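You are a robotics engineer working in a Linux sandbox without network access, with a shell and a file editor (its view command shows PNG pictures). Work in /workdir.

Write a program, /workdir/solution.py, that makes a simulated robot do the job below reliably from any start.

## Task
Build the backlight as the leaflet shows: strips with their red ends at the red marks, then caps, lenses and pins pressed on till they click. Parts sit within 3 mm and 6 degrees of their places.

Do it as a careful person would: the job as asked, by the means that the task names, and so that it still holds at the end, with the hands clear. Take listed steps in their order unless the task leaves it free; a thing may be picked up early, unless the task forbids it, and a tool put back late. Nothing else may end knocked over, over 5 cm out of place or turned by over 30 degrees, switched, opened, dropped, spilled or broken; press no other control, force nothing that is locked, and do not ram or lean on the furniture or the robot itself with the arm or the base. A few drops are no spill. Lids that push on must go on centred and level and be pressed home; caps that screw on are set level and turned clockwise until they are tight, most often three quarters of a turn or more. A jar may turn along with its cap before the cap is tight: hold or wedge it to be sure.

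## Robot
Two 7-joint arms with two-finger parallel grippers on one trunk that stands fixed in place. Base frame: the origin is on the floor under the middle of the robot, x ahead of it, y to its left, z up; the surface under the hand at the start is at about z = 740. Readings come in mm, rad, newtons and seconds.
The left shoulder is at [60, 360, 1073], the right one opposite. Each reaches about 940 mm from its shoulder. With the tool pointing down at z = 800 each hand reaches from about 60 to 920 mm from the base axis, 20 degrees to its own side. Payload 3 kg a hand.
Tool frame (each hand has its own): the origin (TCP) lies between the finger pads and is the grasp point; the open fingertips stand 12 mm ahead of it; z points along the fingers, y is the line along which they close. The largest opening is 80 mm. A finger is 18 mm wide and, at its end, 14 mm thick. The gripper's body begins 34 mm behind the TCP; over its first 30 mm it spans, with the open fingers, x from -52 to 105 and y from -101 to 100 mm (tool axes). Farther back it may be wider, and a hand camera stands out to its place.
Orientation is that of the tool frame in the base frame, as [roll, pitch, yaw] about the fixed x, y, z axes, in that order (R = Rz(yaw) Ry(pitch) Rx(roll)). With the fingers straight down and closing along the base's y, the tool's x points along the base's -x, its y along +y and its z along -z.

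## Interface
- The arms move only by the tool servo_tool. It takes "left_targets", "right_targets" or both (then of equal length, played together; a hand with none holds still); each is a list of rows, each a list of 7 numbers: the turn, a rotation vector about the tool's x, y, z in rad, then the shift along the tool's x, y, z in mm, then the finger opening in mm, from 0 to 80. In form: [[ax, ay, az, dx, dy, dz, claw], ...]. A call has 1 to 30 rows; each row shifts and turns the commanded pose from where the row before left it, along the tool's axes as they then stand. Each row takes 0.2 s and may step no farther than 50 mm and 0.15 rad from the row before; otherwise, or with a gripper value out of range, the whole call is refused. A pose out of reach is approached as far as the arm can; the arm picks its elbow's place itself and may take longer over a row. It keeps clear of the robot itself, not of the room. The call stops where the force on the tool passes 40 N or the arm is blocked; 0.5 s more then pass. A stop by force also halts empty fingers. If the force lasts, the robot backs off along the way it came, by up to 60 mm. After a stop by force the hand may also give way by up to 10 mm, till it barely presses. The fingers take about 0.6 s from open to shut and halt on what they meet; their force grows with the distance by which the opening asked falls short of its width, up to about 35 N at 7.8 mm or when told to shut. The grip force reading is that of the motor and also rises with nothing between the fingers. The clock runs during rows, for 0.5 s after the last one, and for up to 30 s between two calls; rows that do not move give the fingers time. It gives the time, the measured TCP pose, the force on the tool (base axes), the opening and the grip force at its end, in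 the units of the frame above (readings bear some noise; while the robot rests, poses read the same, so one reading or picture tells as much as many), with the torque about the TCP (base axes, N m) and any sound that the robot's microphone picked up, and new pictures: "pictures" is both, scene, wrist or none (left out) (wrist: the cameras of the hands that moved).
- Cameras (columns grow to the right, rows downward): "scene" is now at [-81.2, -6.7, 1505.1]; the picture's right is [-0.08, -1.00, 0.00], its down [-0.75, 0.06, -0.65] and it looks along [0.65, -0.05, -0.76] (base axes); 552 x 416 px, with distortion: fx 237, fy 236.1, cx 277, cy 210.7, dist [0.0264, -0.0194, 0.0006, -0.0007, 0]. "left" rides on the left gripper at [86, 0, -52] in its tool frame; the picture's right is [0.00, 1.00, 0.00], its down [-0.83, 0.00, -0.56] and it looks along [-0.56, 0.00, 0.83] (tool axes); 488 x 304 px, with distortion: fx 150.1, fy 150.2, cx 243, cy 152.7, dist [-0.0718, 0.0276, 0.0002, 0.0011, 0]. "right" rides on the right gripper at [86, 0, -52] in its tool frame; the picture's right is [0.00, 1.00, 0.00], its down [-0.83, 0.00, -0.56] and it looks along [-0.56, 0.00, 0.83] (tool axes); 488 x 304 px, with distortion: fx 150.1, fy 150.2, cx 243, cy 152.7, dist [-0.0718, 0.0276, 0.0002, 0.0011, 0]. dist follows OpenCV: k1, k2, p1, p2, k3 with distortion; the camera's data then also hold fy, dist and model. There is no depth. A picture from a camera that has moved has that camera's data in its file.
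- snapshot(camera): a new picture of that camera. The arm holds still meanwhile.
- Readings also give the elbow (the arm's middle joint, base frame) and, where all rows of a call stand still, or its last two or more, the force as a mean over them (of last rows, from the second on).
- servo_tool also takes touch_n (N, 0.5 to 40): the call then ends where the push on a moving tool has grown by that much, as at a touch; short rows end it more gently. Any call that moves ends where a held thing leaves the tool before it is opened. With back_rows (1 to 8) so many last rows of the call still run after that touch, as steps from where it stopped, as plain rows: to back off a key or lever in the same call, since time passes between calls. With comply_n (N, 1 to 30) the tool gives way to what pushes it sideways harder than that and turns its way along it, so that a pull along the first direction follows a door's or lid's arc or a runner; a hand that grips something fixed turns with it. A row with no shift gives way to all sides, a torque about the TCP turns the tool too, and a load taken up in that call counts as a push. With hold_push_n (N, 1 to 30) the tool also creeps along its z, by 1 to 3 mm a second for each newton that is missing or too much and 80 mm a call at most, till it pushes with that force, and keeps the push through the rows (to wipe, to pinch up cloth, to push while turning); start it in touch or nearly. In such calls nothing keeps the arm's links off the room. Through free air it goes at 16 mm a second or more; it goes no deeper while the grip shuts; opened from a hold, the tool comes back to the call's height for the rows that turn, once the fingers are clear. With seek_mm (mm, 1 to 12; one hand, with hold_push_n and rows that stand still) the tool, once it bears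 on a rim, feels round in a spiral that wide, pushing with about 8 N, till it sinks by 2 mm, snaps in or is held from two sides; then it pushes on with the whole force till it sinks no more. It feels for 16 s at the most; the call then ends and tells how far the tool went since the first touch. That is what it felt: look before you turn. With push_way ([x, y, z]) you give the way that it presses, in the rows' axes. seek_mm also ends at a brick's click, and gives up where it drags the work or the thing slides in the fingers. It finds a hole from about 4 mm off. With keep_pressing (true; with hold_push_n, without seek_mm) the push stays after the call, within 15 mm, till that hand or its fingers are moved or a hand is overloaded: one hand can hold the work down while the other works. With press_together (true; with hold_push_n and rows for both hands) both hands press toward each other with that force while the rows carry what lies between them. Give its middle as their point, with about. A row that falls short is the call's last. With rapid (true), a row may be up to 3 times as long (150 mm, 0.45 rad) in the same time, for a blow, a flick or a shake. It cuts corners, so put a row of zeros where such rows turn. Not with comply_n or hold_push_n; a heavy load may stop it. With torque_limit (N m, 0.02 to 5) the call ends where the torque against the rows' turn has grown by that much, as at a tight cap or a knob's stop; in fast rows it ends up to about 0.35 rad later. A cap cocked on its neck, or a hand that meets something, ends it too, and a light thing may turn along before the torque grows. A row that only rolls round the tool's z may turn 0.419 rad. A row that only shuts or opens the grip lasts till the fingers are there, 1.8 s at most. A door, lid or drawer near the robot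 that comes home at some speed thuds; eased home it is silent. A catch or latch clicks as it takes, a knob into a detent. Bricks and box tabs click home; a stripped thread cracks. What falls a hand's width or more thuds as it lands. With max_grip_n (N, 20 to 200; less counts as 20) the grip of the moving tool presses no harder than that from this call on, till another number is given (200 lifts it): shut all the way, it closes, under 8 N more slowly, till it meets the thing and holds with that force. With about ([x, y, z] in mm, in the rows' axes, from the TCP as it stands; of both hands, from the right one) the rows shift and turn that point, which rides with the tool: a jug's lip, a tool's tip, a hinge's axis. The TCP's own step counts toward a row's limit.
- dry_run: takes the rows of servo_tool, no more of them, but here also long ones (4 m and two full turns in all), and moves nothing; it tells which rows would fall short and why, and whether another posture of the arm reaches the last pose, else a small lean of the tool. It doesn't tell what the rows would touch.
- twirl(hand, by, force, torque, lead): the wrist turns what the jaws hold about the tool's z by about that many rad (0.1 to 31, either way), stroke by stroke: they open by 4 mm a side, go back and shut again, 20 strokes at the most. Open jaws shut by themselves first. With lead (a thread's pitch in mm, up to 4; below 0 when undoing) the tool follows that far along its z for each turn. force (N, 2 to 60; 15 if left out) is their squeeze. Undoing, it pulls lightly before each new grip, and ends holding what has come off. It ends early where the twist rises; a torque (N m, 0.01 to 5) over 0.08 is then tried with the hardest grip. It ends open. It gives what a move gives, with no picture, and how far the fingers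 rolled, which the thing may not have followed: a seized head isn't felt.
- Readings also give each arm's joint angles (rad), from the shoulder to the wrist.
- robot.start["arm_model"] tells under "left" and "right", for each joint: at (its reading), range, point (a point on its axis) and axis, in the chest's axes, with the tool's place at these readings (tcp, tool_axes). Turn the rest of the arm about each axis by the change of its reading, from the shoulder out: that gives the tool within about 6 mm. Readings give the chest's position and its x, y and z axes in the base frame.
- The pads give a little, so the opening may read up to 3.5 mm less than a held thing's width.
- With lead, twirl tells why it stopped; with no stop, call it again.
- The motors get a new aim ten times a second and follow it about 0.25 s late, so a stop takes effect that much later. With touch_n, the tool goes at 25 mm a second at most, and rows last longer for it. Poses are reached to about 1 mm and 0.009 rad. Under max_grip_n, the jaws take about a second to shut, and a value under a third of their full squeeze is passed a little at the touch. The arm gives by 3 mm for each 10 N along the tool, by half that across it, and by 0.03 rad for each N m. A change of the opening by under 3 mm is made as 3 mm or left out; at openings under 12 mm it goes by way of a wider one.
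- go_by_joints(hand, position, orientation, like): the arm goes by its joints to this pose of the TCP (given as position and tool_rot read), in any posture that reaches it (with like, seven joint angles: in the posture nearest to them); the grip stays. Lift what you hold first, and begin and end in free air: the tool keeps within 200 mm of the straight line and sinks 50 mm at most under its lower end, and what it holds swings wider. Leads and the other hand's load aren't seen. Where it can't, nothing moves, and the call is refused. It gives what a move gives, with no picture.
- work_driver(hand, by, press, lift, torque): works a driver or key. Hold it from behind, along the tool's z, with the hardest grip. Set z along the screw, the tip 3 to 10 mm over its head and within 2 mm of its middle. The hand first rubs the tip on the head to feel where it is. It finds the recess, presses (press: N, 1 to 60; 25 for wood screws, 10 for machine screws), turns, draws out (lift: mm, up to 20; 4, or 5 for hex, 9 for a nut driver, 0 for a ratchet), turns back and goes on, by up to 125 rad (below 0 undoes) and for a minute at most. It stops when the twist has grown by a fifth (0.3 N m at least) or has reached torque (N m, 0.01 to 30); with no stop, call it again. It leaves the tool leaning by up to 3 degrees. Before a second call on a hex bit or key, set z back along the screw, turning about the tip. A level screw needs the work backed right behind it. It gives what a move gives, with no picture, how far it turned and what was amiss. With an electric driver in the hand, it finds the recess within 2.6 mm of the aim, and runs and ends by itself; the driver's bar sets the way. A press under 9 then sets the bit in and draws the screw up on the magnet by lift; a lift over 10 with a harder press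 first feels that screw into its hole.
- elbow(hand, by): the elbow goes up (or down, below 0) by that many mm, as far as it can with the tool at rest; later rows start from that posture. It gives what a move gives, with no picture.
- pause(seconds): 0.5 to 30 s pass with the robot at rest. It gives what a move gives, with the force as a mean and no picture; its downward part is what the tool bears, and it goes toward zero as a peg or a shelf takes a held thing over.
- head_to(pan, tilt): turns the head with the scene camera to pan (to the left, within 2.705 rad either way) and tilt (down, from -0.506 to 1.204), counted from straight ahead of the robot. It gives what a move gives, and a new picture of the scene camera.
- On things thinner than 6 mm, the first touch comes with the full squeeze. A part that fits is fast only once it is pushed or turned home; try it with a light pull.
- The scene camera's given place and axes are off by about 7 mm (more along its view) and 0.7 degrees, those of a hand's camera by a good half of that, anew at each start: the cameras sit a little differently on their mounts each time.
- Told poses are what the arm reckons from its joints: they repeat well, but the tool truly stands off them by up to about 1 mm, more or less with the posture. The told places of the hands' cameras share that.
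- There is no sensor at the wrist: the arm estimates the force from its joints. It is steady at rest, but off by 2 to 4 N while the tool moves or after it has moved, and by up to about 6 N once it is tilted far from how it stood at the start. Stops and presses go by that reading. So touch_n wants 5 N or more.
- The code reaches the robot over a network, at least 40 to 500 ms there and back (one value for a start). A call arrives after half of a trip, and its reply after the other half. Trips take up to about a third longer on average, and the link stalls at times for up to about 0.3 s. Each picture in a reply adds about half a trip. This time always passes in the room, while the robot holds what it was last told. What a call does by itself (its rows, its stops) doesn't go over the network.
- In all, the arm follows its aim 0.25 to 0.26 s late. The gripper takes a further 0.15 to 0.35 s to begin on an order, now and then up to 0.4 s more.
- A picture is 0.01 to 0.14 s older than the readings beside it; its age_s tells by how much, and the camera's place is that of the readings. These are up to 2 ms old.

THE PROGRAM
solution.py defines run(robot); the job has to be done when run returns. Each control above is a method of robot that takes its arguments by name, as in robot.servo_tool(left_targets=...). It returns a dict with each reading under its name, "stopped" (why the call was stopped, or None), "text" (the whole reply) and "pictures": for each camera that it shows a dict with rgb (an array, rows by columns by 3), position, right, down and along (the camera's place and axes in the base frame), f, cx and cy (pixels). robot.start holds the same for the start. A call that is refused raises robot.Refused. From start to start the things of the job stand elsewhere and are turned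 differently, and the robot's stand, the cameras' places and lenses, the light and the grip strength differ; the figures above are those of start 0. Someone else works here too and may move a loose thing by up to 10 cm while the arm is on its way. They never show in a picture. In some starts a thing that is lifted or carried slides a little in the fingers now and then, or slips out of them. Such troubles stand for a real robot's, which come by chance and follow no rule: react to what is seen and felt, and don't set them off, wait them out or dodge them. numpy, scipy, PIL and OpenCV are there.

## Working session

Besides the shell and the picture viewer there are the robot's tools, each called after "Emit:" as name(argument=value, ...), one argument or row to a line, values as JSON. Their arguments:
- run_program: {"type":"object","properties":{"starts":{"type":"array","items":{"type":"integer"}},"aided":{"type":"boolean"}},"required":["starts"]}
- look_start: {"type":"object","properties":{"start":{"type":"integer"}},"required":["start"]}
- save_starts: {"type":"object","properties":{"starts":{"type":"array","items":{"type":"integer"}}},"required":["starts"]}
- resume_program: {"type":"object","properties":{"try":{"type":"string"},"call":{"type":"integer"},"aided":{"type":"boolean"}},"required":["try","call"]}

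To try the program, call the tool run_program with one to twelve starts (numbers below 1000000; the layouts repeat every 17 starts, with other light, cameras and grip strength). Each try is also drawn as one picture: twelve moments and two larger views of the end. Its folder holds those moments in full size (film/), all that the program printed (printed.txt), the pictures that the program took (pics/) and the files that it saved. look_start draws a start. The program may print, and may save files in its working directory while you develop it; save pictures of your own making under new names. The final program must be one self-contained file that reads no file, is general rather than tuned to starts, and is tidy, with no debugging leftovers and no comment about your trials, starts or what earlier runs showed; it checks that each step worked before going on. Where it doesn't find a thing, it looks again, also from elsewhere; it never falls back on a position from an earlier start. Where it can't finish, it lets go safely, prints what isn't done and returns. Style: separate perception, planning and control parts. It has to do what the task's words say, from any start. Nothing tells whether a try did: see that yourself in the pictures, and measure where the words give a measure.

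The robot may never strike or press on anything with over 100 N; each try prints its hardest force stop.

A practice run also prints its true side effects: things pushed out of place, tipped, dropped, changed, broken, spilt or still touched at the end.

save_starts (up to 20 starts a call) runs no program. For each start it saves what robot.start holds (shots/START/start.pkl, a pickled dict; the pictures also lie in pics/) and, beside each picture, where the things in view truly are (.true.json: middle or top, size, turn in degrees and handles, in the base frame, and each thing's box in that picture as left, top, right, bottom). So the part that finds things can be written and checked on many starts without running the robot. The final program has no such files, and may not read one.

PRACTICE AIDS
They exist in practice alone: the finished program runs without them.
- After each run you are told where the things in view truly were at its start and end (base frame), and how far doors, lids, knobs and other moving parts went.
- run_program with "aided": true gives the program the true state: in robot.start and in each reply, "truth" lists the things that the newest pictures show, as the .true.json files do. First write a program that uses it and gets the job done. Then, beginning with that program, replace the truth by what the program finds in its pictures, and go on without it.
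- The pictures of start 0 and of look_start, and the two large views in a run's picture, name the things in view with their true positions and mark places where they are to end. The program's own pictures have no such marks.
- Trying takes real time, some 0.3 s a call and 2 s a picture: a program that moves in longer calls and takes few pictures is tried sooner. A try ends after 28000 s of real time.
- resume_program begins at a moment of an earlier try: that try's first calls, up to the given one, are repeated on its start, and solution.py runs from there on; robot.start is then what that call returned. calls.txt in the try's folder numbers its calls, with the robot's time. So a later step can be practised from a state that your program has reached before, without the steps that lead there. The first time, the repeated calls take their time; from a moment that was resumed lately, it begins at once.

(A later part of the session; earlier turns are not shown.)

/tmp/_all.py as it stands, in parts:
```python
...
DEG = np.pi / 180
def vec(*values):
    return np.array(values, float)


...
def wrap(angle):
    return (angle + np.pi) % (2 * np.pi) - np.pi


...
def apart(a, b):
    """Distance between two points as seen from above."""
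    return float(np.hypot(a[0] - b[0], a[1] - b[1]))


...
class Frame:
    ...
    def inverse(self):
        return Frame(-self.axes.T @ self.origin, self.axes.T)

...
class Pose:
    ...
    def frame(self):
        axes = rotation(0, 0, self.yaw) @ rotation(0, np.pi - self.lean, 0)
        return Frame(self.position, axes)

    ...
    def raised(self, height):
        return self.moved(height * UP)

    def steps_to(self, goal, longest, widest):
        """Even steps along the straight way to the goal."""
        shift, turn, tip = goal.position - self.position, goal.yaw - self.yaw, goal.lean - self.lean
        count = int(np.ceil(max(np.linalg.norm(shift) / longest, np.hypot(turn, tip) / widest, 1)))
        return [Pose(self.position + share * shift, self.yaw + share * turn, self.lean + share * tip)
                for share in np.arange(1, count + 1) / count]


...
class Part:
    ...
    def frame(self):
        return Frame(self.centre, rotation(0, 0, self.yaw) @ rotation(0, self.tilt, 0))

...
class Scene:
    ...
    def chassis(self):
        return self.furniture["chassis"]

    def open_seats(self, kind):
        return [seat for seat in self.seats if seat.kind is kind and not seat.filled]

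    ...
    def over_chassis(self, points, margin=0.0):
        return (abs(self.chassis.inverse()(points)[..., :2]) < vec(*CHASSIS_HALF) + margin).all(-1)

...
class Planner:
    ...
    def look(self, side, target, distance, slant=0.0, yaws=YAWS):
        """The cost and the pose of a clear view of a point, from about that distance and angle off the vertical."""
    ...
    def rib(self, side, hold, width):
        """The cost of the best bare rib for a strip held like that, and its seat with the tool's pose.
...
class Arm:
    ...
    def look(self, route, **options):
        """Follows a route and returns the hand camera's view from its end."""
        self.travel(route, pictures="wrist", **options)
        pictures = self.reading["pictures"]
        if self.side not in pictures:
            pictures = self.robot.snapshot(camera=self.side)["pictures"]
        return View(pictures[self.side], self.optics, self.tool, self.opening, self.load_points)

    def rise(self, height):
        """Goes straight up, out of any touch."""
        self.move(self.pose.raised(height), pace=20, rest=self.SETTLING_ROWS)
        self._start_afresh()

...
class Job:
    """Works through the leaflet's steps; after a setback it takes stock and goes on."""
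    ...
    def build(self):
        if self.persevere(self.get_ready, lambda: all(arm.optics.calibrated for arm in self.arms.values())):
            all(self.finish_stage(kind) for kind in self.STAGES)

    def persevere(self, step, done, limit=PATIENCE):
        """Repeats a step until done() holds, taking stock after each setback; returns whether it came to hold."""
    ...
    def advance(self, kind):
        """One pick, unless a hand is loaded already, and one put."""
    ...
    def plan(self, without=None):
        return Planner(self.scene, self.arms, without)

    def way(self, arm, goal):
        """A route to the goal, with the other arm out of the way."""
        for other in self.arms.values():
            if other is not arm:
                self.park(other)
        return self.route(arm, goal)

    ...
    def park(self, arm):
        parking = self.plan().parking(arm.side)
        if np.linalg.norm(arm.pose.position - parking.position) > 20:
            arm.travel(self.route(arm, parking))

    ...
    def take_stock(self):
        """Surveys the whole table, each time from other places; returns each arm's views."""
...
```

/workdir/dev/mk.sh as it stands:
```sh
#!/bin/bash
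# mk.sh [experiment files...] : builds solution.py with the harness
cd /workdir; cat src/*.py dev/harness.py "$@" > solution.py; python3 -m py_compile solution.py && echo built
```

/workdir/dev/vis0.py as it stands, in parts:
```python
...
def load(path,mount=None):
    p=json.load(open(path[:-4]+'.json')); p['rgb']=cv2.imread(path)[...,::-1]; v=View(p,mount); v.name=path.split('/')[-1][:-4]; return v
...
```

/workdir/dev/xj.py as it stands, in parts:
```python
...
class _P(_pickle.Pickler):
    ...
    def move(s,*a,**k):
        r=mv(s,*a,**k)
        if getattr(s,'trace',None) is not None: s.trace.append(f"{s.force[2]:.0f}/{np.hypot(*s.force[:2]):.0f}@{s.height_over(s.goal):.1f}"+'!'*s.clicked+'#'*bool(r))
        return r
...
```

```bash
cd /workdir; python3 - <<'E'
import json
for t in json.load(open('shots/0/pics/000_scene.true.json'))['things']:
    if 'strip' in t['name'] or 'chassis' in t['name']: print(t)
E
grep -h -A14 "lost its load" runs/0{13_start23,15_start26,17_start45,20_start57,20_start61,22_start82,26_start131}/detail.txt | cut -c1-170 | head -120
```

```text
{'name': 'backlight chassis', 'centre': [563.0, -34.0, 750.0], 'size': [344.0, 208.0, 21.0], 'yaw': 17.0, 'tilt': 0, 'foot_top_z': [740.0, 761.0], 'box': [237, 181, 312, 256]}
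{'name': 'diode strip', 'centre': [673.0, -222.0, 762.0], 'size': [300.0, 20.0, 9.0], 'yaw': 0.0, 'tilt': 0, 'foot_top_z': [758.0, 767.0], 'box': [305, 170, 320, 218]}
{'name': 'diode strip', 'centre': [673.0, -272.0, 762.0], 'size': [300.0, 20.0, 9.0], 'yaw': 0.0, 'tilt': 0, 'foot_top_z': [758.0, 767.0], 'box': [315, 170, 332, 218]}
{'name': 'diode strip', 'centre': [673.0, -322.0, 762.0], 'size': [300.0, 20.0, 9.0], 'yaw': 0.0, 'tilt': 0, 'foot_top_z': [758.0, 767.0], 'box': [324, 169, 344, 217]}
[41|164.3] !! Trying again: the right hand lost its load.
[55|200.3] SURVEY 739.1 {'cha': (569, -6, -28), 'lea': (872, -20, -6), 'hol': (678, 269, 0), 'boa': (644, -406, 9), 'rac': (663, -267, 2)} strips 2 {'cap': 6, 'lens': 9, 
[55|200.3] ADVANCE None
[57|222.1]   lower right (597,-129,768.3 y-10 l-10) over -0.1 xy [-0.2  0.1] yaw -0.17 F [ 0.3  0.2 -0.6] 
[58|223.6]   grip 18.7 [-18.3   0.    7.3] seating
[59|225.8]   in hand (array([0. , 0.7, 0. ]), array([-0.1, -0.1,  0.1]))
[59|225.8]   chassis (array([569. ,  -4.6, 740. ]), -27.41)
[60|227.4]   in hand (array([ 0. ,  0.1, -0.1]), array([-0.2, -0. , -0. ]))
[60|227.4]   chassis (array([569.1,  -4.3, 740.1]), -27.47)
[61|229.8]   lower right (525,-50,760.6 y-28 l-10) over -0.3 xy [ 0.1 -0.1] yaw 0.17 F [-0.2  0.1  0.2] touch
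[64|235.1]   chassis (array([569.5,  -4.6, 740. ]), -27.33)
[64|235.1] LAID
[64|235.1] ADVANCE None
[67|245.8]   lower right (664,-317,767.4 y182 l0) over 0.1 xy [-0.1  0.2] yaw -0.11 F [-0.2  0.9 -0.7] 
[68|247.4]   grip 18.7 [-0.1  0.   7.6] seating
--
[70|250.7] !! Trying again: the right hand lost its load.
[84|287.3] SURVEY 739.1 {'cha': (569, -6, -27), 'lea': (872, -24, -4), 'hol': (678, 269, 0), 'boa': (644, -406, 9), 'rac': (662, -267, 2)} strips 1 {'cap': 6, 'lens': 9, 
[84|287.3] ADVANCE None
[86|313.6]   lower right (641,-243,767.4 y175 l0) over 0.4 xy [-0.4  0.7] yaw 0.1 F [-0.4  1.6  0.2] 
[87|315.1]   grip 18.7 [-0.5  0.   7.9] seating
[88|317.9]   in hand (array([ 0.2, -0.4,  0.1]), array([ 0.2, -0.6, -0. ]))
[88|317.9]   chassis (array([569.3,  -5.2, 740.1]), -27.4)
[89|319.5]   in hand (array([-0.1, -0.2,  0.1]), array([ 0.1,  0.1, -0. ]))
[89|319.5]   chassis (array([569. ,  -5.3, 740.2]), -27.36)
[91|323.2]   lower right (569,-5,760.9 y153 l0) over -0.4 xy [-0.1  0.3] yaw 0.22 F [-0.1  1.4  1.6] 
[94|328.9]   chassis (array([569. ,  -4.4, 739.6]), -27.25)
[94|328.9] LAID
[95|330.7]   chassis (array([568.6,  -4.3, 739.9]), -27.3)
[95|330.7] ADVANCE cap
[96|334.3] INSPECT right cap[ 639.5 -386.3  756.6] t0 y0 T cap d[1.5 0.3 0.4] t0 y-81.0
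--
[33|130.5] !! Trying again: the right hand lost its load.
[47|165.2] SURVEY 740.3 {'cha': (608, -80, 2), 'lea': (836, 40, -2), 'hol': (677, 219, 0), 'boa': (732, -430, 0), 'rac': (551, -296, 3)} strips 3 {'cap': 6, 'lens': 9, 'p
[47|165.2] ADVANCE None
[50|186.7]   lower left (582,-68,764.0 y-14 l-3) over -0.0 xy [-0.1  1.1] yaw -0.12 F [ 1.6 -0.4  1.4]  
[51|188.3]   grip 18.7 [-0.4  0.   7.4] seating
[52|190.7]   in hand (array([ 0. , -0.2, -0.1]), array([2.4, 0.8, 0.5]))
[52|190.7]   chassis (array([607. , -80.2, 740.6]), 2.04)
[53|192.4]   in hand (array([-0.3, -0.1, -0.1]), array([ 2.4, -0.4, -0.1]))
[53|192.4]   chassis (array([606.7, -80.1, 740.7]), 2.01)
[54|194.6]   lower left (604,-20,761.3 y2 l0) over 0.8 xy [-0.2 -0.3] yaw -0.11 F [0.8 1.3 4.9]  
[58|201.3]   chassis (array([608.3, -79.8, 740.2]), 2.06)
[58|201.3] LAID
[58|201.3] ADVANCE cap
[62|211.9] INSPECT right cap[ 792.9 -422.2  757.8] t0 y0 T cap d[ 1.1  0.2 -0.8] t0 y-69.0
[63|214.6]   examine 2 cap[ 793.5 -422.4  757.6] t0 y0 q [0.94, 0.7] T cap d[ 0.5  0.4 -0.6] t0 y-69.0
--
[40|160.4] !! Trying again: the right hand lost its load.
[52|190.5] SURVEY 740.2 {'cha': (635, -152, 173), 'lea': (880, -140, -2), 'hol': (736, 204, 11), 'boa': (668, -506, 0), 'rac': (665, -365, 3)} strips 2 {'cap': 6, 'lens':
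[52|190.5] ADVANCE None
[54|209.4]   lower right (656,-293,769.2 y-60 l1) over 0.3 xy [ 0.6 -0.2] yaw -0.01 F [ 0.3 -0.4  3.1]  
[55|210.6]   grip 18.6 [0.5 0.  7.8] seating
[57|218.8]   chassis (array([ 636.4, -151.9,  740.5]), 172.89)
[57|218.8]   in hand (array([-0.2,  0.1, -2.6]), array([ 0.2, -1.5, -0.1]))
[58|220.3]   chassis (array([ 636.7, -151.9,  740.4]), 172.97)
[58|220.3]   in hand (array([ 0.3,  0.2, -0.1]), array([ 0.2, -0. , -0. ]))
[60|223.7]   lower right (636,-152,763.9 y173 l-2) over -0.2 xy [ 0.2 -0.3] yaw -0.26 F [0.5 0.2 4.1]  
[64|230.0]   chassis (array([ 636. , -151.8,  740.3]), 172.93)
[64|230.0] LAID
[64|230.0] ADVANCE None
[66|235.4]   lower right (667,-415,767.9 y183 l0) over -0.8 xy [ 0.5 -0. ] yaw 0.02 F [0.7 2.2 1.7]  
[67|236.8]   grip 18.6 [ 0.5 -0.   6.7] seating
--
[50|168.0] !! Trying again: the right hand lost its load.
[62|201.1] SURVEY 740.7 {'cha': (570, -7, -28), 'lea': (872, -24, -4), 'hol': (678, 269, 0), 'boa': (644, -406, 9), 'rac': (664, -267, 2)} strips 1 {'cap': 6, 'lens': 11,
[62|201.1] ADVANCE None
[64|217.9]   lower right (627,-228,768.7 y-10 l-10) over 0.2 xy [-0.6 -0.6] yaw 0.12 F [-1.  -0.7 -0.1]  
[65|219.3]   grip 18.7 [-0.5  0.   7.7] seating
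[66|221.9]   chassis (array([571.3,  -6. , 741.3]), -27.91)
[66|221.9]   in hand (array([-0.1,  0.5,  0.1]), array([ 0. , -0.4, -0. ]))
[67|223.5]   chassis (array([571.2,  -5.7, 741.3]), -27.88)
[67|223.5]   in hand (array([-0. ,  0.2, -0.1]), array([-0. ,  0.2, -0. ]))
[68|225.7]   lower right (543,-59,762.0 y-28 l-10) over -0.3 xy [0.4 0.1] yaw 0.08 F [-0.7 -1.5  0.8]  
[72|231.6]   chassis (array([571.9,  -5.9, 740.5]), -27.75)
[72|231.6] LAID
[73|233.3]   chassis (array([571.8,  -6. , 740.3]), -27.77)
[73|233.3] ADVANCE cap
[74|236.9] INSPECT right cap[ 556.1 -380.8  746.2] t0 y0 q0.98 T cap d[-1.1 -0.2 -1.2] t0 y-51.0
--
[41|166.0] !! Trying again: the right hand lost its load.
[52|193.6]       > elbow R0 [378.6, -519.2, 959.6] F[0.2, -0.7, 0.0] op0.0/31.9 {'hand': 'right', 'by': 300} right hand out of reach, approached as far as the arm can: ro
[56|205.9] SURVEY 740.1 {'cha': (653, 41, -27), 'lea': (924, -88, 10), 'hol': (706, 314, 1), 'boa': (845, -366, 7), 'rac': (693, -225, 179)} strips 2 {'cap': 6, 'lens': 9
[56|205.9] ADVANCE None
[58|222.8]   lower right (671,-77,769.3 y-15 l-0) over -0.3 xy [ 0.8 -0.1] yaw -0.18 F [ 0.3 -1.2  2.5]  
[59|224.5]   grip 18.8 [0.8 0.  7.2] seating
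[60|227.0]   chassis (array([652.6,  41. , 740.5]), -27.1)
[60|227.0]   in hand (array([ 0.1,  0.3, -0.1]), array([ 0.3, -0.2,  0.1]))
[61|228.9]   chassis (array([652.6,  41.1, 740.5]), -27.23)
[61|228.9]   in hand (array([-0.1,  0.1,  0. ]), array([ 0.3,  0. , -0. ]))
[63|232.9]   lower right (653,40,760.8 y-27 l-0) over 0.3 xy [-0.1  0.2] yaw -0.1 F [-1.  -1.4  2.5]  
[67|240.2]   chassis (array([652.9,  40.3, 740.5]), -27.13)
[67|240.2] LAID
[67|240.2] ADVANCE None
[69|246.6]   lower right (691,-274,768.4 y-1 l-0) over 0.5 xy [-1.1 -0.8] yaw -0.06 F [1.2 0.4 0.5]  
--
[190|501.6] !! Trying again: the left hand lost its load.
[201|532.1] SURVEY 740.1 {'cha': (652, 39, -27), 'lea': (924, -100, 10), 'hol': (706, 314, 1), 'boa': (846, -366, 7), 'rac': (692, -224, 179)} strips 0 {'cap': 0, 'lens':
[201|532.1] ADVANCE lens
[203|554.6] INSPECT left lens[728.5 272.3 756.2] t0 y0 q1.00 T lens d[ 0.5 -1.3 -0.2] t0 y-89.0
[204|558.2]   examine 2 lens[728.6 272.3 756.2] t0 y0 q0.99 q [1.0, 0.98] T lens d[ 0.4 -1.3 -0.2] t0 y-89.0
[205|561.1]   lower left (729,272,765.7 y60 l0) over 0.2 xy [-0.6  0.3] yaw -0.21 F [-0.3  0.   3.1]  
[206|562.8]   grip 16.5 [-0.1  0.   9.7] seating
[207|565.5]   chassis (array([652.2,  38.5, 740.7]), -26.96)
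[208|568.1]   lower left (679,92,767.5 y60 l0) over 1.0 xy [ 0.8 -0.4] yaw 0.31 F [ 0.  -0.1  3.5] touch 
[215|575.8]   PRESS 27 6/1@0.9 10/1@0.9 13/1@0.8 17/3@0.8 21/5@0.8 24/5@0.8 28/7@0.7 xy [ 0.9 -0.4] op 16.5
[218|580.8]   FROM ABOVE
[220|585.0]   lower left (680,92,773.9 y60 l0) over 0.5 xy [-0.5  0. ] yaw 0.0 F [ 0.3 -0.2  2.9] touch 
[230|596.1]       >  L1 [681.2, 91.6, 773.4] F[-0.7, 0.3, 5.5] op10.1/0.2  heard: snap | stopped in row 1 (left hand): the force on the tool passed its limit at 40 N (the
[230|596.1]   PRESS 45 6/0@0.4 10/1@0.4 14/3@0.3 17/3@0.2 20/3@0.2 24/5@0.1 27/4@0.1 31/5@-0.0 34/5@-0.0 6/1@-0.5!# xy [0.8 0. ] op 10.1
[232|599.2] SEATED 10
--
[357|844.7] !! Trying again: the left hand lost its load.
[370|878.6] SURVEY 740.1 {'cha': (655, 39, -26), 'lea': (924, -88, 10), 'hol': (706, 314, 1), 'boa': (846, -366, 7), 'rac': (693, -225, 179)} strips 0 {'cap': 0, 'lens': 
[370|878.6] ADVANCE lens
[372|898.1] INSPECT left lens[719.9 523.6 744.2] t0 y0 q0.99 T cap d[-143.9 -379.6   14.8] t0 y94.0
[373|901.6]   examine 2 lens[719.9 523.8 744.1] t0 y0 q0.97 q [0.99, 0.95] T cap d[-143.9 -379.8   14.9] t0 y94.0
[374|904.5]   lower left (720,524,753.6 y-60 l0) over 0.0 xy [ 0.8 -0.2] yaw -0.02 F [ 0.1 -0.3  2.6]  CLICK
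[375|906.1]   grip 16.5 [0.5 0.  9.5] seating
[376|912.0]   chassis (array([655.1,  38.8, 740.1]), -26.6)
```

```bash
cd /workdir; cp -r src bak/src_035; cat > dev/xdrop.py <<'E'

CAP_CLOCK=1500
def _strips(rec):
    return [t for t in rec.truth or [] if 'strip' in t['name']]
def _tell(rec,job,t):
    c=job.scene.chassis; p=c.inverse()(t['centre'])
    return f"({p[0]:.0f},{p[1]:.0f}) yaw {wrap(t['yaw']*DEG-c.yaw)/DEG:.0f} tilt {t['tilt']} z {t['foot_top_z'][0]-740:.0f}..{t['foot_top_z'][1]-740:.0f}"
def scenario(rec,job):
    rng=np.random.default_rng(int(abs(rec.start['left_position'][0]*10+rec.start['right_position'][1]*70))+SEED)
    lay=Job.lay_strip; count=[0]
    def dropping(s,arm):
        laid=3-len(s.scene.open_seats(None))
        if count[0]>=DROPS*(laid+1): return lay(s,arm)
        count[0]=max(count[0],DROPS*laid)+1
        _,choice=s.plan().rib(arm.side,arm.load.hold,arm.load.transfer.width)
        if choice is None: return lay(s,arm)
        goal=choice[1].raised(50); route=s.way(arm,goal)
        steps=[q for a,b in zip([arm.pose]+route,route) if np.linalg.norm(a.position-b.position)+abs(a.yaw-b.yaw)>1e-3 for q in a.steps_to(b,47,.14)]
        over=[i for i,q in enumerate(steps) if s.scene.over_chassis(q.position,30) and i>0] or [len(steps)-1]
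        k=int(rng.choice(over+[len(steps)+1])); hold=arm.load.hold
        arm.load=None; servo=rec.servo_tool; done=[0]
        def opened(**kw):
            rows=kw[arm.side+'_targets']
            for r in rows:
                if done[0]>=k: r[6]=50.
                done[0]+=1
            return servo(**kw)
        rec.servo_tool=opened
        try: arm.move(*steps,rest=5)
        finally: del rec.servo_tool
        arm.claw=50.
        arm.rise(40)
        arm.look(s.way(arm,s.plan().look(arm.side,s.scene.chassis.origin,260)[1]))
        want=steps[min(k,len(steps)-1)].frame(hold.origin)
        def laid_one(t): return t['tilt']<1 and any(apart(t['centre'],s.scene.chassis(x.point))<6 for x in s.scene.seats[:3] if x.filled)
        t=min([t for t in _strips(rec) if not laid_one(t)],key=lambda t:apart(t['centre'],want))
        print('DROP',count[0],_tell(rec,s,t))
        if EXTRA:
            for slant,turn in ((0,90),(32,90),(32,-90)):
                yaws=t['yaw']*DEG+(turn+vec(0,-20,20,*([180] if slant==0 else [])))*DEG
                pose=s.plan().look(arm.side,vec(*t['centre']),170,slant*DEG,yaws)[1]
                if pose:
                    try: arm.look(s.way(arm,pose)); rec.say('EXTRA',slant,turn,t['centre'],t['yaw'],t['tilt'],t['foot_top_z'])
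                    except Setback: pass
        s.take_stock()
        rec.say('FOUND',*[f"{(s.scene.chassis.inverse()@x).origin.round(1)} {Rotation.from_matrix((s.scene.chassis.inverse()@x).axes).as_euler('xyz',degrees=True).round(1)}" for x in s.scene.strips])
        s.advance(None)
    Job.lay_strip=dropping
    Job.STAGES=(None,)
    Job.persevere.__defaults__=(5,)
    job.build()
    for a in job.arms.values(): a.load or job.park(a)
    Job.wind_up=lambda s: print('END laid',3-len(s.scene.open_seats(None)))
SEED=0; DROPS=2; EXTRA=True
E
dev/mk.sh dev/xj.py dev/xdrop.py
```

```text
built
```

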